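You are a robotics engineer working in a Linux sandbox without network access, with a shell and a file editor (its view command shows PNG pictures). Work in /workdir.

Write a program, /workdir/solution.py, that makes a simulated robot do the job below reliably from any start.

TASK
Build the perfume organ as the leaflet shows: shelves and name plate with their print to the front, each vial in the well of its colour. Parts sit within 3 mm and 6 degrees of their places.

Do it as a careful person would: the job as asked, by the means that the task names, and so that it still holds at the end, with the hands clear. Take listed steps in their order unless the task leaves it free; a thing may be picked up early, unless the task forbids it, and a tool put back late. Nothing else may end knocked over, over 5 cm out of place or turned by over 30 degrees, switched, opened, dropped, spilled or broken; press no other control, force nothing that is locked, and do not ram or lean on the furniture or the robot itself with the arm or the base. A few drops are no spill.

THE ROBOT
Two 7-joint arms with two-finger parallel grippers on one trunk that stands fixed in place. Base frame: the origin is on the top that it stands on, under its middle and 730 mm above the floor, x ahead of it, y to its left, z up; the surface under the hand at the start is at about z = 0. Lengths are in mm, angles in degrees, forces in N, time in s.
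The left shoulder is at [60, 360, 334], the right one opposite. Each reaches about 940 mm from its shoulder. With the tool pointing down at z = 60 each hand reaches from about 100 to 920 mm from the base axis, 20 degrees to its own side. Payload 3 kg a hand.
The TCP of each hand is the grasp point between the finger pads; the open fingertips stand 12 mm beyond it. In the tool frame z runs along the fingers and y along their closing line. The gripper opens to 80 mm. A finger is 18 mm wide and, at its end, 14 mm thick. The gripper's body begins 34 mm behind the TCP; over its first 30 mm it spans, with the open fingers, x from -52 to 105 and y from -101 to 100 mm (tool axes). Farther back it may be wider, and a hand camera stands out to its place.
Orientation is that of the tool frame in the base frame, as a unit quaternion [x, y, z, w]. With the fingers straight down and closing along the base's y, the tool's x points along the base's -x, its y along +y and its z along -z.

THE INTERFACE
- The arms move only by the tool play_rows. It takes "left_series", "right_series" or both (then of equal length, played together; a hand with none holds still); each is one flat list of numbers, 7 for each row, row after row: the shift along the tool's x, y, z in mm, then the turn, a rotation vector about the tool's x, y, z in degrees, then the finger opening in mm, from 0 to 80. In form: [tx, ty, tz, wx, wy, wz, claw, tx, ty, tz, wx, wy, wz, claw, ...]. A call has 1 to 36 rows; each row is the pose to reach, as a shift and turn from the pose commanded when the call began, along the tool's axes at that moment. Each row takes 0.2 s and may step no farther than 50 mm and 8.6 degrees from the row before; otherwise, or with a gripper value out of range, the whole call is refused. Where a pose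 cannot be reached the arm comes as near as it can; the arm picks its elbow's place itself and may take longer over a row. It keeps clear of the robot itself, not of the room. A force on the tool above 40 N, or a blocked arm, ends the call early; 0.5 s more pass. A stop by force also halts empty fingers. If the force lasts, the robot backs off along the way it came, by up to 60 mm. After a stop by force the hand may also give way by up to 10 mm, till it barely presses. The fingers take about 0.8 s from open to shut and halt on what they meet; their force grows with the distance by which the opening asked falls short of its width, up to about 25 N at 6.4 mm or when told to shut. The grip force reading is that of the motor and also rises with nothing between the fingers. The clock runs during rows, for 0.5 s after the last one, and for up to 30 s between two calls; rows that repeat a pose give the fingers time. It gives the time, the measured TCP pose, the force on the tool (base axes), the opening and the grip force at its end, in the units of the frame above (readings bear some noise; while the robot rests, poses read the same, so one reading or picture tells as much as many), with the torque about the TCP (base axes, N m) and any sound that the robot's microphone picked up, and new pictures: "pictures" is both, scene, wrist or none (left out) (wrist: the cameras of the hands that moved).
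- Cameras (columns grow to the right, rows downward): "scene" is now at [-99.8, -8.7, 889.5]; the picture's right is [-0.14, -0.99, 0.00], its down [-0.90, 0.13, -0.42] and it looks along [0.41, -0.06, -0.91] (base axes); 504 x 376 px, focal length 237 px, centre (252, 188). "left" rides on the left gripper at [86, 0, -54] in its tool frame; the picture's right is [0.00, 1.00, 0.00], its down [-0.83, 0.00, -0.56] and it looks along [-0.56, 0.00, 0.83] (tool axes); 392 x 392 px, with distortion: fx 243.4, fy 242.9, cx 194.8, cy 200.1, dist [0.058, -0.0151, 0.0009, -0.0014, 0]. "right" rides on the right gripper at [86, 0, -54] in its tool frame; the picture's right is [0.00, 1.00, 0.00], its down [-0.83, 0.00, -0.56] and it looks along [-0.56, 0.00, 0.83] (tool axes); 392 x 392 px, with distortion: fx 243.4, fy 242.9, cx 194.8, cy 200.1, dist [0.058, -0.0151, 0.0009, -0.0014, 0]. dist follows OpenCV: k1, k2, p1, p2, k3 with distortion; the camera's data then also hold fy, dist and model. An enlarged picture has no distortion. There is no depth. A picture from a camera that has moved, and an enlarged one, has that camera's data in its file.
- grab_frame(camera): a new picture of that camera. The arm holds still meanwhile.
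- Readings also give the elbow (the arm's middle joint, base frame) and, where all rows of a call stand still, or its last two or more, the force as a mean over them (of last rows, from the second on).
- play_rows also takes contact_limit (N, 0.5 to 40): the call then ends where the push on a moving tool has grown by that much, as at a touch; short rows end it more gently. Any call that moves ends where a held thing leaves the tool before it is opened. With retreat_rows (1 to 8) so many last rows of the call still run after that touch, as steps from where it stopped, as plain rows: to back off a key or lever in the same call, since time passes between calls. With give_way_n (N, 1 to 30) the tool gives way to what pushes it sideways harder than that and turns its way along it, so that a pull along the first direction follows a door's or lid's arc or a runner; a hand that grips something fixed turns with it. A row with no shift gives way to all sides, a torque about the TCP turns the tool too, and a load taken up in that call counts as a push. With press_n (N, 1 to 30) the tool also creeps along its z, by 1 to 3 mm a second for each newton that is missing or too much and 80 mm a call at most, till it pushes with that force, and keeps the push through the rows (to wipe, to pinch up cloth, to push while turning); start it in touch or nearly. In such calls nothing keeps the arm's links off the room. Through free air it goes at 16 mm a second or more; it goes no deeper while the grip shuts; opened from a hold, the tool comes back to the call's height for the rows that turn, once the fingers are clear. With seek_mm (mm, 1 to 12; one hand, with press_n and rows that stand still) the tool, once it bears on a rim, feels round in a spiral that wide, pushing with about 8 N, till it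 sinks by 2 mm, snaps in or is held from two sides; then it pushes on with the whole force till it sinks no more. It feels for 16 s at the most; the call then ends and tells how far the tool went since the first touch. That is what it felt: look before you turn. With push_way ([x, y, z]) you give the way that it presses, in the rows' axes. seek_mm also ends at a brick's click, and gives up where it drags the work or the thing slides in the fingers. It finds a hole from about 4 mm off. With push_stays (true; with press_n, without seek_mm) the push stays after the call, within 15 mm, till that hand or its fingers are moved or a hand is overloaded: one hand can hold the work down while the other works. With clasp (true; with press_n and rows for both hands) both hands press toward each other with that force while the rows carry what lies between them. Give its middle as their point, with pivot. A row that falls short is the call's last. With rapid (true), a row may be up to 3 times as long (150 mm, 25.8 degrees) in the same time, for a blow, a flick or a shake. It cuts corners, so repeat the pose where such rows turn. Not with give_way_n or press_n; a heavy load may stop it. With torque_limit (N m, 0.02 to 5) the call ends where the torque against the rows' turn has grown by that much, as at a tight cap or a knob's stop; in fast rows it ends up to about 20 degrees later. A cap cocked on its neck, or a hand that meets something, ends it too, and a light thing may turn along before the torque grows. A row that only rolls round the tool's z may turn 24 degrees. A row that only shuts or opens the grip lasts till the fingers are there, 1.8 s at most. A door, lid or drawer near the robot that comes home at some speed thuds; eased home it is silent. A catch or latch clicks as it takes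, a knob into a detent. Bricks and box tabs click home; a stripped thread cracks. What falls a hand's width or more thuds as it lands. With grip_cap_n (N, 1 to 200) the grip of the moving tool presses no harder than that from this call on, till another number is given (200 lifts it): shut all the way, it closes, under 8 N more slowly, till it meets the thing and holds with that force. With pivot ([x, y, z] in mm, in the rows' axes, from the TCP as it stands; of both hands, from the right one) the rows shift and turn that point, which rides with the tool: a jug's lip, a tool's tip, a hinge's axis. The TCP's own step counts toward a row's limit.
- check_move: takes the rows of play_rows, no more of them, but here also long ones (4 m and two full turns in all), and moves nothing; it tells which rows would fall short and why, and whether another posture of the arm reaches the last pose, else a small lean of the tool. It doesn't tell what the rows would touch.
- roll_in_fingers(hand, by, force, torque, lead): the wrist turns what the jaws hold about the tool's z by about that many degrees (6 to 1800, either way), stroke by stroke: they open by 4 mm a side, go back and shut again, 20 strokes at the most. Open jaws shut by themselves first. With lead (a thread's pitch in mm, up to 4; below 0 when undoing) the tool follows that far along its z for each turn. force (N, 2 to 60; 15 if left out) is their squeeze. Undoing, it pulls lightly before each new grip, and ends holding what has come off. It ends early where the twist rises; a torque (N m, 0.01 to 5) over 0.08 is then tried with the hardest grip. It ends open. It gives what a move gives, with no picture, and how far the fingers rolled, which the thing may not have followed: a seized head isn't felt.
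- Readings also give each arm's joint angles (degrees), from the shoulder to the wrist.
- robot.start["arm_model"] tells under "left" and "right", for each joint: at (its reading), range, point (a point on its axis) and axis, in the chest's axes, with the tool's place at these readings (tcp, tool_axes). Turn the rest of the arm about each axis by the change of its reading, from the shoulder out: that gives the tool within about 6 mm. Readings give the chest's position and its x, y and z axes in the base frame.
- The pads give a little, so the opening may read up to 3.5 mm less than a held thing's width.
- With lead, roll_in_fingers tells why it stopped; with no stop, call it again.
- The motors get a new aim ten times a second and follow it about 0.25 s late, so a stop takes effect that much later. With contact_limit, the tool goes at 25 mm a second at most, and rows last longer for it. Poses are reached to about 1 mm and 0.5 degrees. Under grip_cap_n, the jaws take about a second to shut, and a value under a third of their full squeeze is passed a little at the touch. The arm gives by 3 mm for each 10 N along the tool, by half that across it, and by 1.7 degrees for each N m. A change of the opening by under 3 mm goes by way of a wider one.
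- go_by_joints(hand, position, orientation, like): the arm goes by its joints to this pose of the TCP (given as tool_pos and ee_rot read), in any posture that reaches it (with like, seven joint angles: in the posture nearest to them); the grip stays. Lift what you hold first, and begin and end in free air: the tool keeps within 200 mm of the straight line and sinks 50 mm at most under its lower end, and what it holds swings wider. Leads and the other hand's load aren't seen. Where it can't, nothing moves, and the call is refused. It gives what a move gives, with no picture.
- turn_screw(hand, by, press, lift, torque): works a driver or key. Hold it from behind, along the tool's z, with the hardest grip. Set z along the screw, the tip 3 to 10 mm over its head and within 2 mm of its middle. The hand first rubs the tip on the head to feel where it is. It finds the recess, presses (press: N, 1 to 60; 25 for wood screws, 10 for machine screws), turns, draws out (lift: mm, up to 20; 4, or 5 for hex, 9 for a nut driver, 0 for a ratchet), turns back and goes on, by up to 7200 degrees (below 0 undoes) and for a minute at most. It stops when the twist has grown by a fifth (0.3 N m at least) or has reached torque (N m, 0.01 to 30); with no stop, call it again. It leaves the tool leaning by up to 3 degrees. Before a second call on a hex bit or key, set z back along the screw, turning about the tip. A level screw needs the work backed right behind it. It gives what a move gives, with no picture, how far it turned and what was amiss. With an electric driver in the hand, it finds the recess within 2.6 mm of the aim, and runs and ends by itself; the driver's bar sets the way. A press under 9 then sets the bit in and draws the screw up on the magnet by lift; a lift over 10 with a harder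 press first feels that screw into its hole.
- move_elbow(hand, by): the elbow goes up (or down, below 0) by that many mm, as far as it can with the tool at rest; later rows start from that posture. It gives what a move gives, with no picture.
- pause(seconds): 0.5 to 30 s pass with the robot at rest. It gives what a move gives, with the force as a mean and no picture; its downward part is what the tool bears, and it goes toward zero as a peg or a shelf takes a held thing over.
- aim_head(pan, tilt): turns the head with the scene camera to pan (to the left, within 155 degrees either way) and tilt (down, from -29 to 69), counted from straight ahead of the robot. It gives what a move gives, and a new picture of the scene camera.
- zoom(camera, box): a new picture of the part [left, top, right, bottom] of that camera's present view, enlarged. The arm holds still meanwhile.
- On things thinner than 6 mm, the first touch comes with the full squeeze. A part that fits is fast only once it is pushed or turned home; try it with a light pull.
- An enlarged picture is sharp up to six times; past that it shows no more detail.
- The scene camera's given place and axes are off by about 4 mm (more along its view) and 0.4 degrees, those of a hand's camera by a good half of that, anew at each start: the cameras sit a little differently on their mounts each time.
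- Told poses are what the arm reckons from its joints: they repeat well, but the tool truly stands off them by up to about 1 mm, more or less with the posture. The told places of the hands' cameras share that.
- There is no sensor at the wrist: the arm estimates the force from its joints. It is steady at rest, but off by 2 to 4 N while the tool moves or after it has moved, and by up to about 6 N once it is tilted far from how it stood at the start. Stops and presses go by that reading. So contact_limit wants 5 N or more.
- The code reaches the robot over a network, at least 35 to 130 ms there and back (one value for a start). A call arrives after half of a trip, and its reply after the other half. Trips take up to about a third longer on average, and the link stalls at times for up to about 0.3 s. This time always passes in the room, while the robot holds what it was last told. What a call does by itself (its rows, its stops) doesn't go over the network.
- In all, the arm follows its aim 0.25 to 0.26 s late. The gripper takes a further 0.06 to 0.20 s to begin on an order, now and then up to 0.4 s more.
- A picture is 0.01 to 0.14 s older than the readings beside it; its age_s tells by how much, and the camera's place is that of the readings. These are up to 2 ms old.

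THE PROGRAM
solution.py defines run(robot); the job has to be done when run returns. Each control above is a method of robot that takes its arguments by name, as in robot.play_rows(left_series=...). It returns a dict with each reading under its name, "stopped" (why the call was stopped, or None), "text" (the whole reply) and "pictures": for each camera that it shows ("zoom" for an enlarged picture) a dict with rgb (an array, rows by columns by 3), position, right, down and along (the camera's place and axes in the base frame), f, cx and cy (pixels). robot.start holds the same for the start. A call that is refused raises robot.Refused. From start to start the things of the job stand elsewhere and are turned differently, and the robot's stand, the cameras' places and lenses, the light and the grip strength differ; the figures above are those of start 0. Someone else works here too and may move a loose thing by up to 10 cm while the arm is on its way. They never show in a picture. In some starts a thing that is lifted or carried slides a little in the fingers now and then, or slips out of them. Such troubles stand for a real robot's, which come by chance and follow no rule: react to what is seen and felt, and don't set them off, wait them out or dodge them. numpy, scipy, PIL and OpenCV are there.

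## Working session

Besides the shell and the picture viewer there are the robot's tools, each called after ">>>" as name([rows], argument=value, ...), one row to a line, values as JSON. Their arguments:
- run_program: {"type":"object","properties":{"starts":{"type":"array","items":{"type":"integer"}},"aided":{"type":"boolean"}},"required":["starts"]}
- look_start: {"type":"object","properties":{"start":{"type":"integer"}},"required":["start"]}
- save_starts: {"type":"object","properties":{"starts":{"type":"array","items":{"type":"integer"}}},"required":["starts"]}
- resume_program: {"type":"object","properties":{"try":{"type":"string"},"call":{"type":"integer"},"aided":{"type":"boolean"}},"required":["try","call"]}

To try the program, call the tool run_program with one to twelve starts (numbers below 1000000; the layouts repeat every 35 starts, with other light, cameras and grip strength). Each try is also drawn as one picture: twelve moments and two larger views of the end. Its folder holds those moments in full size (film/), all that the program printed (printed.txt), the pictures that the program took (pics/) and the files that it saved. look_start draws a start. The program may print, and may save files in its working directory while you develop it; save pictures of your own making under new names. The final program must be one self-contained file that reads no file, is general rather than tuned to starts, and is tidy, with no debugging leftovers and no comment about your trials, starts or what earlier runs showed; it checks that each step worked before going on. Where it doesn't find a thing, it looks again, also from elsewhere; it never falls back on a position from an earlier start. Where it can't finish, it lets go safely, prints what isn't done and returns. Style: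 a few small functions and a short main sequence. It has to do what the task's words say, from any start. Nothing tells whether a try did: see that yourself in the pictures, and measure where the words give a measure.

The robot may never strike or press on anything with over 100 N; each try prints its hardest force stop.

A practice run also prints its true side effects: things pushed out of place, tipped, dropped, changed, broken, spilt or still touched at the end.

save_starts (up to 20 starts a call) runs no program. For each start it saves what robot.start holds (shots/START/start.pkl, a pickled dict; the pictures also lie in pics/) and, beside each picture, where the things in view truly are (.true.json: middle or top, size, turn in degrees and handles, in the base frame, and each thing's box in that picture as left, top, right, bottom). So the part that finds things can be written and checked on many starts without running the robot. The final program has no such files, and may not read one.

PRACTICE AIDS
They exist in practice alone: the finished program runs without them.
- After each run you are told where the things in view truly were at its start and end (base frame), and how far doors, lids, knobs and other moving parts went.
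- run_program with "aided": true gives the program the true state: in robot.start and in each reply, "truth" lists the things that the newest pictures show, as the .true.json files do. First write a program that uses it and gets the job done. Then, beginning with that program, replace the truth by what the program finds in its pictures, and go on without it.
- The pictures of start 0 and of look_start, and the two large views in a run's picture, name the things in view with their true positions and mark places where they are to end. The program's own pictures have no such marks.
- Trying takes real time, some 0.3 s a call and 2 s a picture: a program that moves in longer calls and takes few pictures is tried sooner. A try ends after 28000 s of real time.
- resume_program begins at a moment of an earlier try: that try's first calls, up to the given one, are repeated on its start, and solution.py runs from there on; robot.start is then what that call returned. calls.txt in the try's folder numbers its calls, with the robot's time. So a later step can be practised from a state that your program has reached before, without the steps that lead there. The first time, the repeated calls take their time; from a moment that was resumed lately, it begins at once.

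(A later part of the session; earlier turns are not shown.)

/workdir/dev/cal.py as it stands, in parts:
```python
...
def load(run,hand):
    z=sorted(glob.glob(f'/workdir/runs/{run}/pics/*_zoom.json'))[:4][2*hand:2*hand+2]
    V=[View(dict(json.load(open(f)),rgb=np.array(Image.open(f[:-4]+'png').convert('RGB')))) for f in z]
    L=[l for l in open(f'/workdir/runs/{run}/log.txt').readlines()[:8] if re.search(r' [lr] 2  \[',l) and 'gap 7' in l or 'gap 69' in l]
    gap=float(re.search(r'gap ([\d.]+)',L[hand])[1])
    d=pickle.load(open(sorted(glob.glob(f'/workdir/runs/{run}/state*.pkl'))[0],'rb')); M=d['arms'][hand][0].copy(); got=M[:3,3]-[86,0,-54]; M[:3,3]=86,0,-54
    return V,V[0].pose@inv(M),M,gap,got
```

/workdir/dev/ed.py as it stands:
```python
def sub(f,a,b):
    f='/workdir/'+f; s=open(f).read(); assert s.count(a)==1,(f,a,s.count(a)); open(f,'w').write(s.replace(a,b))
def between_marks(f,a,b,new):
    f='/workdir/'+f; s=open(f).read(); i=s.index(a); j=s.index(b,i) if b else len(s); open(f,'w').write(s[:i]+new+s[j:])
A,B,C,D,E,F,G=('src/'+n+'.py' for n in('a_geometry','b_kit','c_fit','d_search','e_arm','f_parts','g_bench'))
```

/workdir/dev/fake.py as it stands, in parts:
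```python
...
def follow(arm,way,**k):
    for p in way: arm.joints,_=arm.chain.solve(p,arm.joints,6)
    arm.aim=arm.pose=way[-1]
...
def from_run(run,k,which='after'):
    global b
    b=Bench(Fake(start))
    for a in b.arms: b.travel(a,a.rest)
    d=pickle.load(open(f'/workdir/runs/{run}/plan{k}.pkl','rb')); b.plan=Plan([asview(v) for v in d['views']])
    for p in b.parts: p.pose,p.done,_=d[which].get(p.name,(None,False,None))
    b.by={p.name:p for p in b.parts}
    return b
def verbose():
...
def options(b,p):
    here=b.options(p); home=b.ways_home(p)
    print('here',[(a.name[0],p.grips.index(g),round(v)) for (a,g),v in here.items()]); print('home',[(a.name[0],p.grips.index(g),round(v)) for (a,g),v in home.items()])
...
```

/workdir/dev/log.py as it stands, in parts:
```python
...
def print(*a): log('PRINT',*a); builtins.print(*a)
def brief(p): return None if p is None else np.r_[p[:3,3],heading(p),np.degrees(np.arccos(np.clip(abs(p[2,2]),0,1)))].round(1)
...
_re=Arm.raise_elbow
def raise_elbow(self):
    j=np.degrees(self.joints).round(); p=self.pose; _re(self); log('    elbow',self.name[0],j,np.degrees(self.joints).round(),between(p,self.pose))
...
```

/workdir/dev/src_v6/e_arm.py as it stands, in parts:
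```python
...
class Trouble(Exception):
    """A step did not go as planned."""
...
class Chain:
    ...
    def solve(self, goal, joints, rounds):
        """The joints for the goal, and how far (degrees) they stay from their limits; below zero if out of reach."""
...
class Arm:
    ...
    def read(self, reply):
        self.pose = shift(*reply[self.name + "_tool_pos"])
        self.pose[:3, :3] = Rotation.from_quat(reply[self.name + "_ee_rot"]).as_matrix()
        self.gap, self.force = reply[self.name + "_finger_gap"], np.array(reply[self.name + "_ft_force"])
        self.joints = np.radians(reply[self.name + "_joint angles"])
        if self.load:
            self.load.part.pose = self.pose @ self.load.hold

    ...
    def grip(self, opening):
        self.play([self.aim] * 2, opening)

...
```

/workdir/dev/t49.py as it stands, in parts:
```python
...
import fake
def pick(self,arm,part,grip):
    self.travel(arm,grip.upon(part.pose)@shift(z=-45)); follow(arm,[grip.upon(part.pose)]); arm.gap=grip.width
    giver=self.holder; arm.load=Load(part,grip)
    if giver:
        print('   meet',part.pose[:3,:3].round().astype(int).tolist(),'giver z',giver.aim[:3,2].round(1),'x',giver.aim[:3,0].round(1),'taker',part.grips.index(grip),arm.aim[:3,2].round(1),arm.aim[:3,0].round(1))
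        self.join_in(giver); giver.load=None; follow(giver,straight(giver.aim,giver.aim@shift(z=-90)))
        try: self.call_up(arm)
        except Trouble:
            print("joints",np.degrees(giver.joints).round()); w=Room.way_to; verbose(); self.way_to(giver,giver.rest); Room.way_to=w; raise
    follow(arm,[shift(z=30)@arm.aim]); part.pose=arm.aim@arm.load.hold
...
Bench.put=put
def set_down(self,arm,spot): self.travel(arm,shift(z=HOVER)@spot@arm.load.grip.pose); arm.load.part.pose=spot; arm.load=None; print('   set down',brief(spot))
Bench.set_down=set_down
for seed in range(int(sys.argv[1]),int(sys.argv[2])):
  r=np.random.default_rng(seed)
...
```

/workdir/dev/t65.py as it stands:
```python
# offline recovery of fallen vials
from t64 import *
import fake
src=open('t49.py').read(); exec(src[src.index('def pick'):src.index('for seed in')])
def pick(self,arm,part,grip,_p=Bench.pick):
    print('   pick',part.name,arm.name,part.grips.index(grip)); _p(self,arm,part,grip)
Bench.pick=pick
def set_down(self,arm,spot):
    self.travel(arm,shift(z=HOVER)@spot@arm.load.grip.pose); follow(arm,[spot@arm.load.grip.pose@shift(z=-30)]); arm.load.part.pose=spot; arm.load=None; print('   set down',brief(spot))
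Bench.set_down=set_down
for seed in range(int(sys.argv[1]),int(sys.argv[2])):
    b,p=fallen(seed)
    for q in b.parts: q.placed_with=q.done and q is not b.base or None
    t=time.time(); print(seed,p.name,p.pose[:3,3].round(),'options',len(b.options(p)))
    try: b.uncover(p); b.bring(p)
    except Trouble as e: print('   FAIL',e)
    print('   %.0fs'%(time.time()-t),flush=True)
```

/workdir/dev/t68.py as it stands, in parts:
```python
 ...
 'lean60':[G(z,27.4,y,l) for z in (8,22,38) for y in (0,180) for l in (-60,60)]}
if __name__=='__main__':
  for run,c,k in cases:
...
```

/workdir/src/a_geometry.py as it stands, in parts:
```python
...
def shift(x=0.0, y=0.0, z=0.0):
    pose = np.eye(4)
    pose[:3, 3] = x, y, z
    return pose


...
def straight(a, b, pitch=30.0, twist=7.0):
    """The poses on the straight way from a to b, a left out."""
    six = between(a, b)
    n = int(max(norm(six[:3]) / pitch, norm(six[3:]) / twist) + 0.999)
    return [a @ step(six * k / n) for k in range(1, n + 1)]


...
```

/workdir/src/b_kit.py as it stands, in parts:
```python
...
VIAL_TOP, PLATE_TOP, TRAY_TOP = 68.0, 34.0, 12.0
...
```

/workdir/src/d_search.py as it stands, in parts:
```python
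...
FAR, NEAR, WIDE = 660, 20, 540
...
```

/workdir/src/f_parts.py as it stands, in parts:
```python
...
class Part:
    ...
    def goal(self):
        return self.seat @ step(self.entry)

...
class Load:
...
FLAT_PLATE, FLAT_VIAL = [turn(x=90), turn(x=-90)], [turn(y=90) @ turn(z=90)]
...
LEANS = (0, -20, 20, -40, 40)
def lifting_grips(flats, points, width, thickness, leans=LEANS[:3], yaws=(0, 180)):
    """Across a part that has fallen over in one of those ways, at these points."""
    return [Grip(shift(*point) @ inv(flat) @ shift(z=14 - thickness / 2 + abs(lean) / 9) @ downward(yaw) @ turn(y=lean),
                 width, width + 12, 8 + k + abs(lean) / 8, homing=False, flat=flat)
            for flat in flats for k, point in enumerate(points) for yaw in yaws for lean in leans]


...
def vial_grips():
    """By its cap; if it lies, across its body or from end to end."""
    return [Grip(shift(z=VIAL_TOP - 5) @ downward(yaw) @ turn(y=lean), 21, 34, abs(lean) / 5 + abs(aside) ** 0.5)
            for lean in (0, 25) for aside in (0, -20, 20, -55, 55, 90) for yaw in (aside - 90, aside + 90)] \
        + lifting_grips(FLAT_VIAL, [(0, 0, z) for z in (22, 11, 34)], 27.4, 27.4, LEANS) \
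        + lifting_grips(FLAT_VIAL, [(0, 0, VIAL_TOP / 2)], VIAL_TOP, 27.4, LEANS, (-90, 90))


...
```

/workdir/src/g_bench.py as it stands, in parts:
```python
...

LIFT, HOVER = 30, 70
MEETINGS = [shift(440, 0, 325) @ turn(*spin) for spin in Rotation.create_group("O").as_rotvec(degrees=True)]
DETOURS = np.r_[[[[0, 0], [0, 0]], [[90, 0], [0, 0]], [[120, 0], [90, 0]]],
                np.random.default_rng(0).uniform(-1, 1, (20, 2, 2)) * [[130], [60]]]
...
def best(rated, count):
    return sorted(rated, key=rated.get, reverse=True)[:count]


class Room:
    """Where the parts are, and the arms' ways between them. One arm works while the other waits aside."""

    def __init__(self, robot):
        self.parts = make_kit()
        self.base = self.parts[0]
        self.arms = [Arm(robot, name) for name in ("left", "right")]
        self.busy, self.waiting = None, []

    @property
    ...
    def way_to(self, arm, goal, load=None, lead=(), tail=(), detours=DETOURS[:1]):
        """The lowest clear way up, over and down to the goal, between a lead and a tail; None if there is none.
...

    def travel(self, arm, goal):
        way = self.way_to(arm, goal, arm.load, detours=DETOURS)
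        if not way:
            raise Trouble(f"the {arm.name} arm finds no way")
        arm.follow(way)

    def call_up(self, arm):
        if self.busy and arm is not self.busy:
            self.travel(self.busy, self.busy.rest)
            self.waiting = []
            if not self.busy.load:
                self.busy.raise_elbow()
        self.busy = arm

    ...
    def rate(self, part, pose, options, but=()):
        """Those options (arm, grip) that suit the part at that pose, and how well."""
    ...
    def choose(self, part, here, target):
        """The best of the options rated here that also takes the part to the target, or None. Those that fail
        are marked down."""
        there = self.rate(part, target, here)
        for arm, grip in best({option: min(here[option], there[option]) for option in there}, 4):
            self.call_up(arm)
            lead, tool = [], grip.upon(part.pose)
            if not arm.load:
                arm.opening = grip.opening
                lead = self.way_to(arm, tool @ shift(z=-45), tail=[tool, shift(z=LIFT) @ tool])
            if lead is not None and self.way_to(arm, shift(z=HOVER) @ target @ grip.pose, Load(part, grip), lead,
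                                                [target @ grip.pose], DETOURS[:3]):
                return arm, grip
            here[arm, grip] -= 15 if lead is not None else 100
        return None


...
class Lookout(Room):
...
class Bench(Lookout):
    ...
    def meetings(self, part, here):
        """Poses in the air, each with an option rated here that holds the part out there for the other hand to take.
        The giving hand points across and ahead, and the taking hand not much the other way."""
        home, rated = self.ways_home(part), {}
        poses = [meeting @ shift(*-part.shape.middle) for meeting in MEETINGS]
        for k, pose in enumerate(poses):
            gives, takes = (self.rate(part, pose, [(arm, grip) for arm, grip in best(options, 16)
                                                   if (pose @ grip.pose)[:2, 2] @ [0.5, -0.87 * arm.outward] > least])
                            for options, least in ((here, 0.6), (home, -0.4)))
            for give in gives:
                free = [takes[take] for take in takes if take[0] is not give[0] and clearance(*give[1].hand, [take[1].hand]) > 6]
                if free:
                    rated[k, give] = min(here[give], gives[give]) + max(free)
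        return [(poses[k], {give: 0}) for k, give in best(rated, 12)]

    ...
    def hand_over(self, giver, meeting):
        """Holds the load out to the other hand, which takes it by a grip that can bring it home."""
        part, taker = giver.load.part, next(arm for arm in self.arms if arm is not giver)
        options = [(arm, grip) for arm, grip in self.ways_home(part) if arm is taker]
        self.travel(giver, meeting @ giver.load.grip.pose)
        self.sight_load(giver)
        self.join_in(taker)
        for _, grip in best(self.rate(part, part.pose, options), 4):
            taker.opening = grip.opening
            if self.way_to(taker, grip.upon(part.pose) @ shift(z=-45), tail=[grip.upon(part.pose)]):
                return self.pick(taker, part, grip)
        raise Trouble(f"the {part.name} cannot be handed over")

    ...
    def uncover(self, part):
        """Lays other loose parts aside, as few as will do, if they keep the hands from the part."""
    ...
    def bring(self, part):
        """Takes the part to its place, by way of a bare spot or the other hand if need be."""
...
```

```bash
cd /workdir/runs; awk '/DROP purple/,/GIVEN UP purple/' 043_start36/log.txt | grep -v MISSED | cut -c1-200 | head -60; echo ....; awk '/DROP black/,/DROP red/' 043_start36/log.txt | grep -v MISSED | grep -v "   [lr] [0-9]" | cut -c1-170 | head -70
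```

```text
1050  690 #550 NOTE DROP purple vial [388.6 -43.7 128.9 -90.8   0.4]
1052  692 #551     l 2  [392.2, -14.3, 199.2] gap 25.1 F [1.0, -0.3, -0.1]  err [ 0.3  0.3 -0.3]  
1054  693 #552     l 2  [392.2, -14.4, 199.1] gap 0.0 F [1.0, -0.4, 0.2]  err [ 0.2  0.  -0.2]  
1054  693 #552 PRINT dropped purple vial
1055  694 #553     l 2  [392.2, -14.4, 199.1] gap 0.0 F [1.0, -0.4, 0.2]  err [ 0.1  0.  -0.1]  
1055  694 #553 survey 5
1063  702 #556     l 13  [220.2, 799.4, 420.8] gap 0.0 F [1.7, -0.5, -0.5]  err [ 0.2 -0.6  0.8]  [-157, 64, 120, 119, -53, 100, 33]
1063  703 #557     elbow l [-157.   64.  120.  119.  -53.  100.   33.] [-163.   55.  119.  120.  -46.   94.   28.] [-0.03  0.36 -0.9  -0.1  -0.06  0.1 ]
1089  703 #561   NOTE pink vial [392.   42.4  66.8 -91.2   0. ] False
1089  703 #561   NOTE purple vial [ 385.5  -27.5   85.8 -161.4   87.5] False
1089  703 #561 install pink vial
1105  728 #563     l 27  [364.3, 22.3, 215.6] gap 34.0 F [1.6, -1.3, 0.1]  err [ 1.4 -0.5  1.3]  [-51, 32, 99, 142, -42, 52, 23]
1108  730 #567     l 3  [421.6, 62.0, 216.0] gap 34.0 F [0.5, -0.6, -0.4]  err [0.6 0.3 0.7]  
1111  731 #569   fit 151 pink vial 0.43 d [-5.89  1.79  2.59  0.43 -5.59  0.  ] at [394.   48.2  69.4 -91.2   5.6]
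1112  731 #569   fit 152 pink vial 0.45 d [-7.3   2.29  2.48 -0.24  1.01 -0.  ] at [394.5  49.6  79.3 -91.2   1. ]
1113  731 #569   fit 153 pink vial 0.92 d [  8.11  -1.05  -0.04  -1.15 -11.36  -0.01] at [392.7  40.2  70.1 -91.2  17. ]
1117  733 #571   fit 154 organ 0.91 d [-0.4   0.39 -0.09  0.08  0.29  0.07] at [375.3 -12.9   0.7 -91.1   0.3]
1118  733 #571   fit 155 rose shelf 0.98 d [ 0.44  0.11 -0.4   0.    0.08 -0.02] at [391.4 -13.7  60.3 -91.1   0.1]
1118  733 #571 PRINT the pink vial does not sit right
1118  733 #571 survey 6
1128  743 #573     l 31  [219.3, 799.8, 419.9] gap 34.0 F [1.8, -0.6, 0.3]  err [-0.7 -0.2 -0.1]  [-157, 64, 120, 119, -53, 100, 32]
1128  744 #574     elbow l [-157.   64.  120.  119.  -53.  100.   32.] [-163.   55.  119.  120.  -46.   93.   28.] [-0.04 -0.67 -0.2  -0.12  0.2  -0.31]
1151  744 #578 install pink vial
1151  744 #578 route pink vial
1161  744 #580   -> left [  0.   0.  63.  -0.   0. -90.] 
1165  763 #582     l 25  [391.9, 24.5, 227.4] gap 34.0 F [1.4, 0.1, -0.9]  err [-1.3 -0.5  1.8]  [-61, 33, 100, 147, -35, 34, 65]
1168  765 #586     l 3  [394.3, 92.5, 205.0] gap 34.0 F [0.7, -1.2, -1.3]  err [-0.3  0.5 -0.2]  
1171  766 #588   fit 156 pink vial 0.99 d [-0.24 -0.19  0.57  0.07  0.04 -0.01] at [392.6  40.6  70.6 -91.2  16.9]
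1171  766 #590 pick left pink vial
1172  768 #592     l 2  [394.9, 72.1, 173.2] gap 34.0 F [0.2, 0.2, -0.3]  err [ 0.4  0.2 -0.7]  
1174  769 #594   fit 157 pink vial 0.98 d [-0.12 -0.3   0.09  0.03  0.06 -0.  ] at [392.3  40.7  70.7 -91.2  16.9]
1176  771 #595     l 5  [393.2, 63.2, 144.4] gap 34.0 F [-0.1, 0.0, -0.2]  err [-0.4  0.2  0.1]  
1177  773 #596     l 7 {'contact_limit': 7} [394.0, 58.9, 130.7] gap 34.0 F [0.4, 0.4, -0.5]  err [ 0.7 -0.1 -0.2]  
1179  774 #597     l 2  [394.0, 59.0, 130.7] gap 20.1 F [0.3, 0.4, -0.3]  err [ 0.3  0.1 -0.1]  
1183  776 #598     l 7  [393.5, 59.0, 160.7] gap 20.1 F [-0.4, 0.6, -2.5]  err [-0.3  0.  -0.1]  
1183  776 #598 put left
1186  778 #600     l 5  [393.2, 42.3, 199.7] gap 20.1 F [1.1, -0.8, 0.0]  err [ 0.2 -0.6  0.2]  
1189  779 #602   fit 158 organ 0.92 d [ 0.6  -0.46 -0.03  0.06  0.   -0.13] at [374.8 -13.5   0.7 -91.2   0.1]
1189  779 #602   fit 159 rose shelf 0.95 d [ 0.01  0.28 -0.67 -0.14 -0.08  0.09] at [391.1 -13.8  60.  -91.2   0.2]
1192  781 #604   fit 160 pink vial 0.93 d [ 0.28  0.15 -0.32  0.09 -0.47  0.  ] at [392.8  42.1 136.6 -91.    0.4]
1193  781 #604   fit 161 pink vial 0.94 d [ 0.28  0.17 -0.35  0.09 -0.47  0.  ] at [392.8  42.1 136.6 -91.    0.4]
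1193  781 #604   fit 162 pink vial 0.93 d [ 0.28  0.18 -0.36  0.08 -0.47  0.  ] at [392.8  42.1 136.6 -91.    0.4]
1196  784 #605     l 10 {'contact_limit': 10} [392.7, 42.0, 153.1] gap 20.1 F [1.0, -1.0, 0.7]  err [-0.3 -0.1  0.1]  
1199  785 #607   fit 163 organ 0.91 d [ 0.15 -0.49  0.12 -0.11  0.02 -0.01] at [374.3 -13.6   0.8 -91.3   0.1]
1200  785 #607   fit 164 rose shelf 0.95 d [ 0.01  0.69 -0.64 -0.05 -0.07  0.05] at [391.  -14.   60.2 -91.2   0.1]
1203  787 #609   fit 165 pink vial 0.95 d [ 0.   -0.05  0.06  0.04 -0.04 -0.  ] at [392.1  42.3  89.7 -91.    0.1]
1204  787 #609   fit 166 pink vial 0.94 d [ 0.   -0.05  0.08  0.07 -0.04 -0.  ] at [392.1  42.3  89.7 -91.    0.2]
1204  787 #609   fit 167 pink vial 0.95 d [ 0.   -0.05  0.09  0.07 -0.04 -0.  ] at [392.1  42.3  89.7 -91.    0.2]
1206  789 #610     l 5 {'contact_limit': 10} [392.6, 42.0, 142.0] gap 20.1 F [1.4, -0.8, -0.4]  err [-0.4  0.1 -0.1]  
1212  793 #611     l 16 {'contact_limit': 5} [392.9, 41.2, 130.0] gap 20.1 F [1.1, -0.3, -0.2] stopped in row 16 (left hand): touch err [-0.1 -0.7  2.4]  
1213  794 #612     l 2  [392.9, 41.2, 129.9] gap 34.3 F [1.0, -0.6, -1.1]  err [ 0.   0.  -0.1]  
1215  796 #613     l 6  [392.7, 41.3, 159.5] gap 34.3 F [0.2, -0.9, -0.8]  err [-0.4  0.3 -0.4]  
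1216  797 #615     l 3  [392.1, 7.2, 214.7] gap 34.3 F [1.3, 0.5, -0.7]  err [-0.   0.3  0.8]  
1218  799 #619     l 3  [394.1, 76.9, 214.7] gap 34.3 F [1.6, -1.6, -1.0]  err [0.3 0.  0.3]  
1221  800 #621   fit 168 pink vial 0.97 d [ 0.2  -0.07  1.    0.24  0.16 -0.01] at [392.1  41.8  67.1 -91.2   0.2]
1221  800 #621   fit 169 pink vial 0.96 d [ 0.19 -0.06 -8.99  0.25  0.16 -0.01] at [392.1  41.8  67.1 -91.2   0.2]
1221  800 #621   sits [ 0.2  -0.07  1.    0.24  0.16 -0.01]
1221  800 #621 install purple vial
1224  800 #621 route purple vial
1234  812 #623     l 30  [219.5, 800.5, 419.0] gap 34.3 F [1.9, -1.0, -0.3]  err [-0.5  0.5 -1. ]  [-157, 63, 119, 119, -52, 100, 32]
....
1500  937 #714 NOTE DROP black vial [ 431.8 -254.9  140.2  -87.4    0. ]
1502  939 #716 PRINT dropped black vial
1502  940 #717 survey 10
1512  950 #721     elbow l [-69. -16.  -1. 123.   0.  73. -10.] [-69. -16.  -1. 123.  -0.  73. -10.] [-0.1  -0.17  0.1  -0.    0.   -0.  ]
1541  950 #725   NOTE black vial [ 435.  -308.7   24.3    4.1   88.6] False
1541  950 #725 install black vial
1541  950 #725 route black vial
1563  950 #731   -> right [ -0.     2.52  22.   -54.34  54.34  77.6 ] ('NOTE spot', array([440.,   0., 291., 180.,   0.]))
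1570  984 #739   fit 186 black vial 0.78 d [-3.    3.31 -2.66  1.07 -0.76 -0.01] at [ 431.8 -306.2   27.5    3.3   89.7]
1570  984 #739 route black vial
1575  990 #742     elbow r [-98. -18.  25. 123.   8.  74. -16.] [-98. -19.  25. 123.   8.  74. -16.] [ 0.07  0.27 -0.    0.    0.    0.  ]
1595  990 #748   -> right [ -0.     2.52  34.   -89.    15.69 -15.69] ('NOTE spot', array([184. , 150. ,  13.7, -90. ,  90. ]))
1606 1008 #757   fit 187 black vial 0.89 d [-0.49 -0.37  0.64 -1.03  0.47  0.  ] at [ 431.3 -306.9   27.1    3.8   88.7]
1608 1008 #759 pick right black vial
1611 1011 #763   fit 188 black vial 0.93 d [-0.47  0.03 -0.18  0.29  0.11  0.  ] at [ 430.9 -306.7   27.2    3.9   89. ]
1619 1018 #767 set_down right
1631 1025 #771   fit 189 black vial 0.91 d [ 0.33  0.56 -0.3   0.85  0.19 -0.  ] at [184.  148.7  83.8 -89.6  88.9]
1631 1025 #771   fit 190 black vial 0.90 d [ 0.35  0.57 -0.3   0.85  0.19 -0.02] at [184.  148.6  83.8 -89.6  88.9]
1631 1025 #771   fit 191 black vial 0.92 d [ 0.39  0.58 -0.29  0.85  0.22 -1.19] at [184.  148.6  83.8 -89.5  88.9]
1641 1033 #775 route black vial
1653 1045 #779     elbow r [-66. -17.  -3. 124.  -1.  73.  -9.] [-66. -17.  -3. 124.  -1.  73.  -9.] [-0.05  0.09  0.1   0.    0.   -0.1 ]
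1664 1045 #785   -> right [ -0.     2.52  22.   -83.74  83.74  58.63] ('NOTE spot', array([440.,   0., 291., 180.,   0.]))
1678 1065 #794   fit 192 black vial 0.97 d [ 0.5   0.07 -0.7   0.6  -0.31 -0.  ] at [184.5 149.5  13.8 -90.3  89.5]
1679 1065 #796 pick right black vial
1682 1068 #800   fit 193 black vial 0.96 d [-0.36  0.21 -0.25  0.09 -0.02 -0.  ] at [184.8 149.9  14.  -90.3  89.4]
1689 1075 #804 hand_over right
1709 1087 #809   fit 194 black vial 0.95 d [-0.4  -0.03 -0.4  -0.21  0.21 -0.  ] at [ 441.    -0.2  290.  -179.8    0.5]
1709 1087 #809   fit 195 black vial 0.90 d [-0.41 -0.02 -0.45 -0.25  0.19  0.  ] at [ 441.    -0.2  290.  -179.8    0.5]
1709 1087 #809   fit 196 black vial 0.91 d [-0.42 -0.01 -0.51 -0.25  0.18  0.  ] at [ 441.    -0.2  289.9 -179.8    0.5]
1710 1087 #810 pick left black vial
1721 1096 #814   fit 197 black vial 0.96 d [-0.33 -0.25  0.91 -0.7   0.   -0.  ] at [ 441.3    0.   291.  -179.8    1. ]
1765 1126 #824     elbow r [-130.  -29.   50.  123.   22.   77.  -29.] [-114.  -22.   38.  123.   14.   74.  -22.] [ 0.29 -0.29  0.3  -0.    0.   -0.  ]
1767 1128 #825 route black vial
1768 1128 #826   -> left [  0.22   0.4   63.05   0.12   0.07 -89.54] 
1768 1128 #826 put left
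1777 1133 #830   fit 198 organ 0.88 d [ 0.15  0.05 -0.3  -0.1   0.04  0.04] at [374.6 -13.8   0.6 -91.1   0.1]
1777 1133 #830   fit 199 teal shelf 0.98 d [-0.15 -0.13 -0.33  0.07  0.06  0.04] at [346.5 -13.1  32.2 -91.1   0.1]
1780 1135 #832   fit 200 black vial 0.89 d [ 0.3  -0.49  0.89  0.27 -0.15 -0.  ] at [347.3  42.8 109.5 -91.5   0.3]
1780 1135 #832   fit 201 black vial 0.91 d [ 0.29 -0.55  1.09  0.48 -0.16  0.  ] at [347.2  42.8 109.7 -91.5   0.5]
1780 1135 #832   fit 202 black vial 0.91 d [ 0.29 -0.59  1.17  0.55 -0.16  0.  ] at [347.2  42.8 109.8 -91.5   0.5]
1787 1139 #835   fit 203 organ 0.87 d [ 0.01 -0.18 -0.04 -0.13  0.03  0.05] at [374.5 -13.8   0.5 -91.1   0.1]
1787 1139 #835   fit 204 teal shelf 0.96 d [-0.15 -0.09 -0.28  0.18 -0.   -0.14] at [346.4 -13.2  32.2 -91.2   0.2]
1790 1140 #837   fit 205 black vial 0.95 d [ 0.05 -0.09  0.15  0.1  -0.04 -0.  ] at [347.7  42.9  62.7 -91.    0.3]
1791 1140 #837   fit 206 black vial 0.94 d [ 0.05 -0.1   0.21  0.17 -0.05 -0.  ] at [347.7  42.9  62.8 -91.    0.3]
1791 1140 #837   fit 207 black vial 0.94 d [ 0.05 -0.11  0.24  0.21 -0.05 -0.  ] at [347.7  42.9  62.8 -91.    0.4]
1810 1154 #849   fit 208 black vial 0.98 d [ 0.99  0.71  0.16 -0.34 -0.13 -0.  ] at [348.2  41.8  38.4 -91.2   0.2]
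1810 1154 #849   fit 209 black vial 0.98 d [ 0.95  0.7  -9.85 -0.34 -0.09 -0.01] at [348.3  41.9  38.4 -91.2   0.2]
1810 1154 #849   sits [ 0.99  0.71  0.16 -0.34 -0.13 -0.  ]
1810 1154 #849 install red vial
1810 1154 #849 route red vial
1813 1154 #851   -> left [  0.   0.  63.  -0.   0. -90.] 
1820 1162 #859   fit 210 red vial 0.98 d [-2.7  -2.81  1.61 -0.39  0.35 -0.01] at [ 285.  -204.8    9.3  -87.4    0.1]
1821 1162 #861 pick left red vial
1824 1164 #865   fit 211 red vial 0.99 d [-0.31 -0.14  0.14  0.04  0.03 -0.  ] at [ 284.9 -204.5    9.4  -87.4    0.1]
1831 1172 #869 put left
1834 1173 #871 NOTE DROP red vial [342.1 -44.3  96.6 -90.6   0.2]
```

```bash
cd /workdir/dev; cat > t69.py <<'E'
from syn import *
import fake
Lookout.look_down=lambda b:b.call_up(None)
src=open('t49.py').read(); exec(src[src.index('def pick'):src.index('for seed in')])
def pick(self,arm,part,grip,_p=Bench.pick):
    print('   pick',part.name,arm.name,part.grips.index(grip)); _p(self,arm,part,grip)
Bench.pick=pick
def set_down(self,arm,spot):
    self.travel(arm,shift(z=HOVER)@spot@arm.load.grip.pose); follow(arm,[spot@arm.load.grip.pose@shift(z=-30)]); arm.load.part.pose=spot; arm.load=None; print('   set down',brief(spot))
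Bench.set_down=set_down
if __name__=='__main__':
  for a in sys.argv[1:]:
    if a=='v': verbose(); continue
    run,k,c=a.split(':'); b=from_run(run,int(k)); p=b.by[c if c in b.by else c+' vial' if c+' vial' in b.by else c.replace('_',' ')]
    for q in b.parts: q.placed_with=q.done and q is not b.base or None
    t=time.time(); print(a,brief(p.pose),[(x.name[0],p.grips.index(g),round(v)) for (x,g),v in b.options(p).items()])
    try: b.uncover(p); b.bring(p)
    except Trouble as e: print('   FAIL',e)
    print('   %.0fs'%(time.time()-t),flush=True)
E
python3 t69.py v 043_start36:8:purple 2>&1 | cut -c1-200 | head -40;  python3 t69.py 043_start36:13:black 043_start36:16:red 2>&1 | cut -c1-200 | head -40; awk '/DROP red/,/GIVEN UP red/' ../runs/043_start36/log.txt | grep "PRINT\|fit" | cut -c1-150
```

```text
 ok left None [622.7 180.3 335.8 180. ] [ 220.  800.  420. -120.] 0.0s (26, 38)
 ok right None [ 447.8  -334.9   265.7  -179.89] [ 220. -800.  420.  120.] 0.0s (18, 22)
043_start36:8:purple [ 385.51  -27.55   85.8  -161.37   87.47   -0.04] []
   FAIL no hand can move the purple vial
   7s
043_start36:13:black [348.99  39.33  56.34 176.56  87.97  -0.18] []
   FAIL no hand can move the black vial
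   5s
043_start36:16:red [340.1  -33.47  60.72 173.15  88.07   0.15] []
   FAIL no hand can move the red vial
   4s
1837 1175 #873 PRINT dropped red vial
1884 1208 #889   fit 212 black vial 0.35 d [13.27 -2.74  3.96 -0.16  1.15 -0.  ] at [344.5  29.5  42.5 -91.1   1.2]
1884 1208 #889   fit 213 black vial 0.35 d [16.22 -0.15 -2.02  0.59 -2.19  0.  ] at [347.1  26.5  46.5 -91.1   2.3]
1884 1208 #889   fit 214 black vial 0.44 d [-0.02  8.43  3.17  1.94 -1.4  -0.  ] at [353.   29.3  45.6 -91.1   1.8]
1884 1208 #889 PRINT the black vial is not where it was
1937 1216 #900 PRINT no hand can move the black vial
1968 1216 #908 PRINT no hand can move the black vial
1968 1216 #908 PRINT GIVEN UP black vial
1997 1216 #916 PRINT no hand can move the red vial
2025 1216 #924 PRINT no hand can move the red vial
2052 1216 #932 PRINT no hand can move the red vial
2052 1216 #932 PRINT GIVEN UP red vial
```

```bash
cd /workdir/dev; cat > e54.py <<'E'
from ed import *
sub(F,'''    """By its cap; if it lies, across its body or from end to end."""''','''    """By its cap; if it lies, across its body or cap, or from end to end."""''')
sub(F,'''        + lifting_grips(FLAT_VIAL, [(0, 0, VIAL_TOP / 2)], VIAL_TOP, 27.4, LEANS, (-90, 90))''',
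'''        + lifting_grips(FLAT_VIAL, [(0, 0, 61)], 21, 27.4, LEANS) \\
        + lifting_grips(FLAT_VIAL, [(x, y, VIAL_TOP / 2) for x, y in ((0, 0), (0, 10), (6, 10), (-6, 10))],
                        VIAL_TOP, 27.4, LEANS, (-90, 90))''')
sub(E,'''    def raise_elbow(self):''','''    def swing(self, goal):
        """Goes there by its joints, on a way that the robot picks."""
        self.read(self.robot.go_by_joints(hand=self.name, position=goal[:3, 3].tolist(), like=np.degrees(self.chain.at).tolist(),
                                          orientation=Rotation.from_matrix(goal[:3, :3]).as_quat().tolist()))
        self.aim = self.pose

    def raise_elbow(self):''')
sub(G,'''    def travel(self, arm, goal):
        way = self.way_to(arm, goal, arm.load, detours=DETOURS)
        if not way:
            raise Trouble(f"the {arm.name} arm finds no way")
        arm.follow(way)
''','''    def travel(self, arm, goal, onward=()):
        """Takes the hand to the goal, in a posture from which it can go on to the onward poses."""
        if way := self.way_to(arm, goal, arm.load, tail=onward, detours=DETOURS):
            arm.follow(way[:len(way) - len(onward)])
        elif not arm.load and min(arm.aim[2, 3], goal[2, 3]) > HIGH and abs(goal[1, 3]) > WIDE:
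            arm.swing(goal)
        else:
            raise Trouble(f"the {arm.name} arm finds no way")
''')
sub(G,'LIFT, HOVER = 30, 70\n','LIFT, HOVER, HIGH = 30, 70, 240\n')
sub(G,'''            if lead is not None and self.way_to(arm, shift(z=HOVER) @ target @ grip.pose, Load(part, grip), lead,
                                                [target @ grip.pose], DETOURS[:3]):''','''            tail = [target @ grip.pose] + (backing_off(target @ grip.pose) if target[2, 3] > HIGH else [])
            if lead is not None and self.way_to(arm, shift(z=HOVER) @ tail[0], Load(part, grip), lead, tail, DETOURS[:3]):''')
sub(G,'''class Room:
''','''def backing_off(tool):
    """The way of a hand that has handed its load over."""
    return straight(tool, tool @ shift(z=-90))


class Room:
''')
sub(G,'''        self.travel(giver, meeting @ giver.load.grip.pose)
''','''        self.travel(giver, meeting @ giver.load.grip.pose, backing_off(meeting @ giver.load.grip.pose))
''')
sub(G,'''        The giving hand points across and ahead, and the taking hand not much the other way."""''','''        The giving hand points across and ahead, the taking hand not much the other way, and neither of them up."""''')
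sub(G,'''            gives, takes = (self.rate(part, pose, [(arm, grip) for arm, grip in best(options, 16)
                                                   if (pose @ grip.pose)[:2, 2] @ [0.5, -0.87 * arm.outward] > least])''',
'''            gives, takes = (self.rate(part, pose, [(arm, grip) for arm, grip in best(options, 24) for x, y, z in [(pose @ grip.pose)[:3, 2]]
                                                   if 0.5 * x - 0.87 * y * arm.outward > least and z < 0.1])''')
E
python3 e54.py; cat >> fake.py <<'E'
def swing(arm,goal):
    print('   SWING',arm.name,np.degrees(arm.joints).round()); arm.joints,_=arm.chain.solve(goal,np.r_[np.radians([-80,-17,10,123,4,73,-13])],30); arm.aim=arm.pose=goal
Arm.swing=swing
E
(python3 t65.py 0 20 > a.txt 2>&1 &  python3 t65.py 20 40 > b.txt 2>&1; wait); cat a.txt b.txt | grep -c "put "; cat a.txt b.txt | grep -B6 "FAIL\|SWING\|Error" | cut -c1-170
```

```text
35
   pick purple vial left 39
   pick purple vial right 4
   meet [[1, 0, 0], [0, 1, 0], [0, 0, 1]] giver z [ 0. -1. -0.] x [ 0.  0. -1.] taker 4 [-0. -0. -1.] [ 0.3 -0.9 -0. ]
   put right
   31s
7 yellow vial [482.  43.  14.] options 0
   FAIL no hand can move the yellow vial
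--
   meet [[-1, 0, 0], [0, -1, 0], [0, 0, 1]] giver z [-0.   0.9 -0.3] x [-0.  -0.3 -0.9] taker 0 [ 0. -0. -1.] [-0.  1. -0.]
   put left
   8s
11 green vial [ 215. -323.   26.] options 0
   pick purple vial left 1
   set down [342. 200.  11.   0.   0.   0.]
   FAIL no hand can move the green vial
--
   pick red vial left 26
   pick red vial right 0
   meet [[0, 0, -1], [0, 1, 0], [1, 0, 0]] giver z [-0.3 -0.9  0. ] x [-0.9  0.3 -0. ] taker 0 [ 1. -0.  0.] [ 0. -1.  0.]
   put right
   13s
21 orange vial [166.   5.  14.] options 1
   FAIL no hand can move the orange vial
   23s
22 red vial [ 224. -170.   26.] options 3
   FAIL no hand can move the red vial
   31s
23 green vial [ 235. -236.   26.] options 2
   FAIL no hand can move the green vial
```

```bash
cd /workdir/dev; sed -e 's/^for seed in range(int(sys.argv\[1\]),int(sys.argv\[2\])):/verbose()\nfor seed in map(int,sys.argv[1:]):/' -e "s/'options',len(b.options(p))/[(x.name[0],p.grips.index(g),round(v)) for (x,g),v in b.options(p).items()]/" t65.py > t70.py; (python3 t70.py 22 21 > a.txt 2>&1 &  python3 t70.py 23 11 > b.txt 2>&1; wait); for f in a.txt b.txt; do cut -c1-150 $f | awk '/^[0-9]/{n=0} n++<14'; done
```

```text
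 ok left None [622.7 180.3 335.8 180. ] [ 220.  800.  420. -120.] 0.0s (26, 38)
 ok right None [ 447.8  -334.9   265.7  -179.89] [ 220. -800.  420.  120.] 0.0s (18, 22)
22 red vial [ 224. -170.   26.] [('l', 29, 0), ('l', 39, -3), ('r', 50, 2)]
 fail left None [ 220.  800.  420. -120.] [ 237.33 -152.59   71.   -127.39] 1.5s None
    0 0 [6, 6] True 1111111111111111111111111111100000000
 fail left None [ 220.  800.  420. -120.] [ 230.65 -161.33   71.   -127.39] 1.4s None
    0 0 [5, 5] True 1111111111111111111111111111100000011
 ok left None [ 220.  800.  420. -120.] [ 220.  800.  420. -120.] 0.0s (2, 50)
 fail right None [ 220. -800.  420.  120.] [ 235.27 -155.29   70.51 -127.39] 1.3s None
 fail right None [ 220. -800.  420.  120.] [ 235.27 -155.29   70.51 -127.39] 1.3s None
 fail right None [ 220. -800.  420.  120.] [ 235.27 -155.29   70.51 -127.39] 1.2s None
 ok right None [ 220. -800.  420.  120.] [ 220. -800.  420.  120.] 0.0s (2, 50)
 fail left None [ 220.  800.  420. -120.] [ 230.65 -161.33   71.   -127.39] 1.3s None
    0 0 [5, 5] True 1111111111111111111111111111100000011
 ok left None [ 220.  800.  420. -120.] [ 220.  800.  420. -120.] 0.0s (2, 50)
 fail right None [ 220. -800.  420.  120.] [ 235.27 -155.29   70.51 -127.39] 1.3s None
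21 orange vial [166.   5.  14.] [('l', 30, -4)]
 fail left None [ 220.  800.  420. -120.] [172.21   2.68  58.51 163.01] 1.0s None
    100 0 [8, 8] True 1111111111111111111111111111111110
    200 0 [11, 8] True 1111111111111111111111111111111110
 fail left None [ 220.  800.  420. -120.] [172.21   2.68  58.51 163.01] 1.1s None
    100 0 [8, 8] True 1111111111111111111111111111111110
    200 0 [11, 8] True 1111111111111111111111111111111110
 fail left None [ 220.  800.  420. -120.] [172.21   2.68  58.51 163.01] 1.1s None
    100 0 [8, 8] True 1111111111111111111111111111111110
    200 0 [11, 8] True 1111111111111111111111111111111110
 fail left None [ 220.  800.  420. -120.] [172.21   2.68  58.51 163.01] 1.0s None
    100 0 [8, 8] True 1111111111111111111111111111111110
    200 0 [11, 8] True 1111111111111111111111111111111110
 fail left None [ 220.  800.  420. -120.] [172.21   2.68  58.51 163.01] 0.9s None
 ok left None [622.7 180.3 335.8 180. ] [ 220.  800.  420. -120.] 0.0s (26, 38)
 ok right None [ 447.8  -334.9   265.7  -179.89] [ 220. -800.  420.  120.] 0.0s (18, 22)
23 green vial [ 235. -236.   26.] [('l', 60, -16), ('r', 60, 0)]
 fail right None [ 220. -800.  420.  120.] [ 265.77 -202.58   70.51 -132.96] 1.3s None
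 fail right None [ 220. -800.  420.  120.] [ 265.77 -202.58   70.51 -132.96] 1.2s None
 fail right None [ 220. -800.  420.  120.] [ 265.77 -202.58   70.51 -132.96] 1.2s None
 fail right None [ 220. -800.  420.  120.] [ 265.77 -202.58   70.51 -132.96] 1.2s None
 ok right None [ 220. -800.  420.  120.] [ 220. -800.  420.  120.] 0.0s (2, 50)
 fail left None [ 220.  800.  420. -120.] [ 265.77 -202.58   70.51 -132.96] 1.7s None
 ok left None [ 220.  800.  420. -120.] [ 220.  800.  420. -120.] 0.0s (2, 50)
 fail right None [ 220. -800.  420.  120.] [ 265.77 -202.58   70.51 -132.96] 1.3s None
 ok right None [ 220. -800.  420.  120.] [ 220. -800.  420.  120.] 0.0s (2, 50)
 fail left None [ 220.  800.  420. -120.] [ 265.77 -202.58   70.51 -132.96] 1.8s None
 ok left None [ 220.  800.  420. -120.] [ 220.  800.  420. -120.] 0.0s (2, 50)
 fail right None [ 220. -800.  420.  120.] [ 265.77 -202.58   70.51 -132.96] 1.2s None
 ok right None [ 220. -800.  420.  120.] [ 220. -800.  420.  120.] 0.0s (2, 50)
11 green vial [ 215. -323.   26.] []
 ok left None [ 220.  800.  420. -120.] [ 293. -324.  117.    6.] 0.1s (52, 21)
 ok left 1 [ 293. -324.  102.    6.] [342. 200. 144.  90.] 0.8s (81, 4)
 ok left None [ 220.  800.  420. -120.] [ 293. -324.  117.    6.] 0.2s (52, 21)
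 ok left 1 [ 293. -324.  102.    6.] [342. 200. 144.  90.] 0.8s (81, 4)
   pick purple vial left 1
 ok left None [ 220.  800.  420. -120.] [ 293. -324.  117.    6.] 0.2s (50, 21)
 ok left 1 [ 293. -324.  102.    6.] [342. 200. 144.  90.] 0.3s (28, 4)
   set down [342. 200.  11.   0.   0.   0.]
 ok left None [342. 200. 104.  90.] [ 220.  800.  420. -120.] 0.0s (25, 5)
 fail left None [ 220.  800.  420. -120.] [ 258.13 -311.3    64.92  145.21] 2.0s None
 fail left None [ 220.  800.  420. -120.] [ 258.13 -311.3    74.92  145.21] 2.1s None
 fail left None [ 220.  800.  420. -120.] [ 263.05 -314.73   74.92  145.21] 2.0s None
 fail left None [ 220.  800.  420. -120.] [ 258.13 -311.3    74.92  -34.79] 1.8s None
```

```bash
cd /workdir/runs; ls -d 0[23][0-9]_* 04[01]_* | cut -c1-3 | uniq -c | tr '\n' ' '; echo; for d in 03[0-9]_* 04[01]_*; do if [ -f $d/log.txt ] && ! grep -q "NOTE DROP" $d/log.txt; then echo "$d: $(grep PRINT $d/log.txt | sed 's/.*PRINT //' | cut -c1-48 | uniq | head -6 | tr '\n' ';')"; fi; done | grep -v ": not done: \[\];$" | cut -c1-260
```

```text
      1 020       2 021       2 022       1 023       2 024       1 025       1 026       4 027       1 028       1 029       1 030       2 031       2 032       6 033       6 034       1 035      12 036       2 037       8 038       2 039      10 040      10 041 
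031_start5: 
031_start6: 
032_start5: 
032_start6: 
033_start11: no hand can bring the cream shelf to its place;not done: ['cream shelf', 'rose shelf', 'teal sh;
033_start12: the right side is not where it was;the right side does not go in;not done: [];
033_start15: the cream shelf lies badly in the hand;the blue vial is not where it was;the fingers missed the blue vial;the blue vial is not where it was;no hand can bring the blue vial to its place;not done: ['blue vial', 'name plate'];
033_start16: the teal shelf is not where it was;not done: [];
033_start5: the rose shelf does not go in;the rose shelf lies badly in the hand;stopped in row 7 (right hand): the force on the ;stopped in row 8 (right hand): the force on the ;the rose shelf does not go in;the rose shelf lies badly in the hand;
033_start7: the base is not where it was;the rose shelf does not go in;stopped in row 8 (right hand): the force on the ;the rose shelf does not go in;the rose shelf lies badly in the hand;stopped in row 7 (right hand): the force on the ;
034_start10: 
034_start11: 
034_start14: 
034_start15: 
034_start5: 
034_start7: 
035_start7: the rose shelf is not where it was;not done: [];
036_start10: stopped in row 8 (right hand): the held thing le;not done: [];
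036_start11: stopped in row 7 (right hand): the held thing le;the name plate does not go in;no hand can bring the name plate to its place;not done: ['name plate'];
036_start18: stopped in row 6 (right hand): the force on the ;stopped in row 7 (right hand): the force on the ;stopped in row 4 (right hand): the force on the ;stopped in row 5 (right hand): the force on the ;stopped in row 17 (left hand): the held thing le;no
036_start19: 
036_start4: the rose shelf is not where it was;not done: [];
036_start6: the teal shelf has slipped;not done: [];
036_start8: the teal shelf is not where it was;the name plate does not go in;the yellow vial does not sit right;the yellow vial does not go in;the pink vial does not go in;not done: ['pink vial', 'purple vial', 'black vi;
038_start18: no hand can bring the cream shelf to its place;not done: ['cream shelf', 'rose shelf', 'teal sh;
040_start11: stopped in row 15 (left hand): the held thing le;not done: [];
040_start18: the right arm falls short;not done: [];
040_start36: the name plate lies badly in the hand;not done: [];
040_start37: no hand can bring the left side to its place;not done: ['left side', 'right side', 'cream she;
040_start44: no hand can bring the left side to its place;not done: ['left side', 'right side', 'cream she;
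040_start54: stopped in row 7 (right hand): the held thing le;not done: [];
041_start37: the cream shelf is not where it was;not done: [];
041_start40: stopped in row 7 (left hand): the held thing lef;the name plate does not sit right;no hand can bring the name plate to its place;not done: ['name plate'];
041_start42: the name plate does not sit right;not done: [];
041_start54: stopped in row 8 (left hand): the held thing lef;the white vial is not where it was;no hand can bring the white vial to its place;the white vial is not where it was;the white vial is not to be seen;the white vial is not where it was;
```

```bash
cd /workdir/dev; cat m_pl.py; cat e52.py | head -80; for s in 36 40 41 42 44; do grep -n "install name plate" ../runs/041_start$s/log.txt | head -1; ls ../runs/041_start$s | grep state | tail -3 | tr '\n' ' '; done
```

```text
def run(robot):
    robot=Spy(robot)
    for n in ('left','right'):
        if n not in robot.start['pictures']: robot.start['pictures'][n]=robot.grab_frame(camera=n)['pictures'][n]
    bench=Bench(robot); restore(bench,POSES,[p.name for p in bench.parts[:-1]])
    for arm in bench.arms: arm.calibrate()
    part=bench.parts[-1]
    try:
        bench.install(part); bench.park()
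        log('REL',between(bench.base.pose@part.place,part.pose))
    except Trouble as e:
        log('TROUBLE',e); print(e)
from ed import *
# plate: no lower frame line, lean check, straightening
sub(B,'''    xs = (0, -64, -43, -21, 21, 43, 64)
''','''    xs, frame = (0, -64, -43, -21, 21, 43, 64), loop(upright(0, -3, 22, 68.3, 10.7))
''')
sub(B,'''(0, 0, PLATE_TOP), 2.0), *ends,
                        loop(upright(0, -3, 22, 68.3, 10.7))],''','''(0, 0, PLATE_TOP), 2.0), *ends, frame[frame[:, 2] > 12]],''')
sub(F,'''        return norm(miss[:3]) < 3 and norm(miss[3:6 if len(self.shape.boxes) else 5]) < 6
''','''        return norm(miss[:3]) < 3 and norm(miss[3:6 if len(self.shape.boxes) else 5]) < 6

    @property
    def leans(self):
        """Whether it is the name plate and has stayed tipped in its slot."""
        x, y, z = between(*(pose @ shift(z=PLATE_TOP) for pose in (self.seat, self.pose)))[:3]
        return any(self.entry) and abs(x) < 2 and 1.6 < np.hypot(y, z) < 9
''')
between_marks(G,'    def verify(self, part):','    def install(self','''    def straighten(self, arm, part, corner):
        """Stands the name plate upright in its slot, between fingers that do not quite close on it."""
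        grip = next(grip for grip in part.grips if grip.corner is corner)
        tool, further = (part.seat @ shift(y=y) @ step(part.entry) @ grip.pose for y in (2.5, 5.5))
        self.travel(arm, tool @ shift(z=-45))
        if not (arm.glide(tool @ shift(z=-14), 10) or arm.glide(tool, 2.5, contact_limit=7)):
            arm.play([further] * 3, grip.width + 3)
        arm.glide(arm.aim @ shift(z=-30), 6)

    def verify(self, part, nudges=3):
        """Looks whether the part sits in its place; before it is taken for loose, the organ is looked at again."""
        arm, grip = part.placed_with
        arm.opening = grip.opening
        part.pose = self.inspect(arm, part, part.goal @ grip.pose, [part.seat, shift(z=part.depth) @ part.goal])
        if part.leans or not part.seated:
            part.placed_with = None
            self.sight_seat(arm, part, 4)
        if part.leans and nudges:
            self.straighten(arm, part, grip.corner)
            part.placed_with = arm, grip
            return self.verify(part, nudges - 1)
        if not part.seated:
            raise Trouble(f"the {part.name} does not sit right")
        part.done, part.placed_with = True, (arm, grip)

''')
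# search: flanks count, doubt in the room's axes
sub(D,'''        edges = shape.edges[(np.abs(shape.edges[:, 3:] @ rest[2, :3]) < 0.5) & on_top(shape.edges)]
''','''        edges = shape.outline(carry(inv(rest), np.array([1, 0, 3000.0])))
        edges = edges[(np.abs(edges[:, 3:] @ rest[2, :3]) < 0.5) & on_top(edges)]
''')
539:1045  747 #655 install name plate
state612.pkl state655.pkl state81.pkl 572:1285  969 #735 install name plate
state817.pkl state825.pkl state833.pkl 547:1112  814 #678 install name plate
state592.pkl state635.pkl state678.pkl 601:1255  979 #763 install name plate
state945.pkl state954.pkl state963.pkl 536:1059  786 #654 install name plate
state611.pkl state654.pkl state81.pkl 
```

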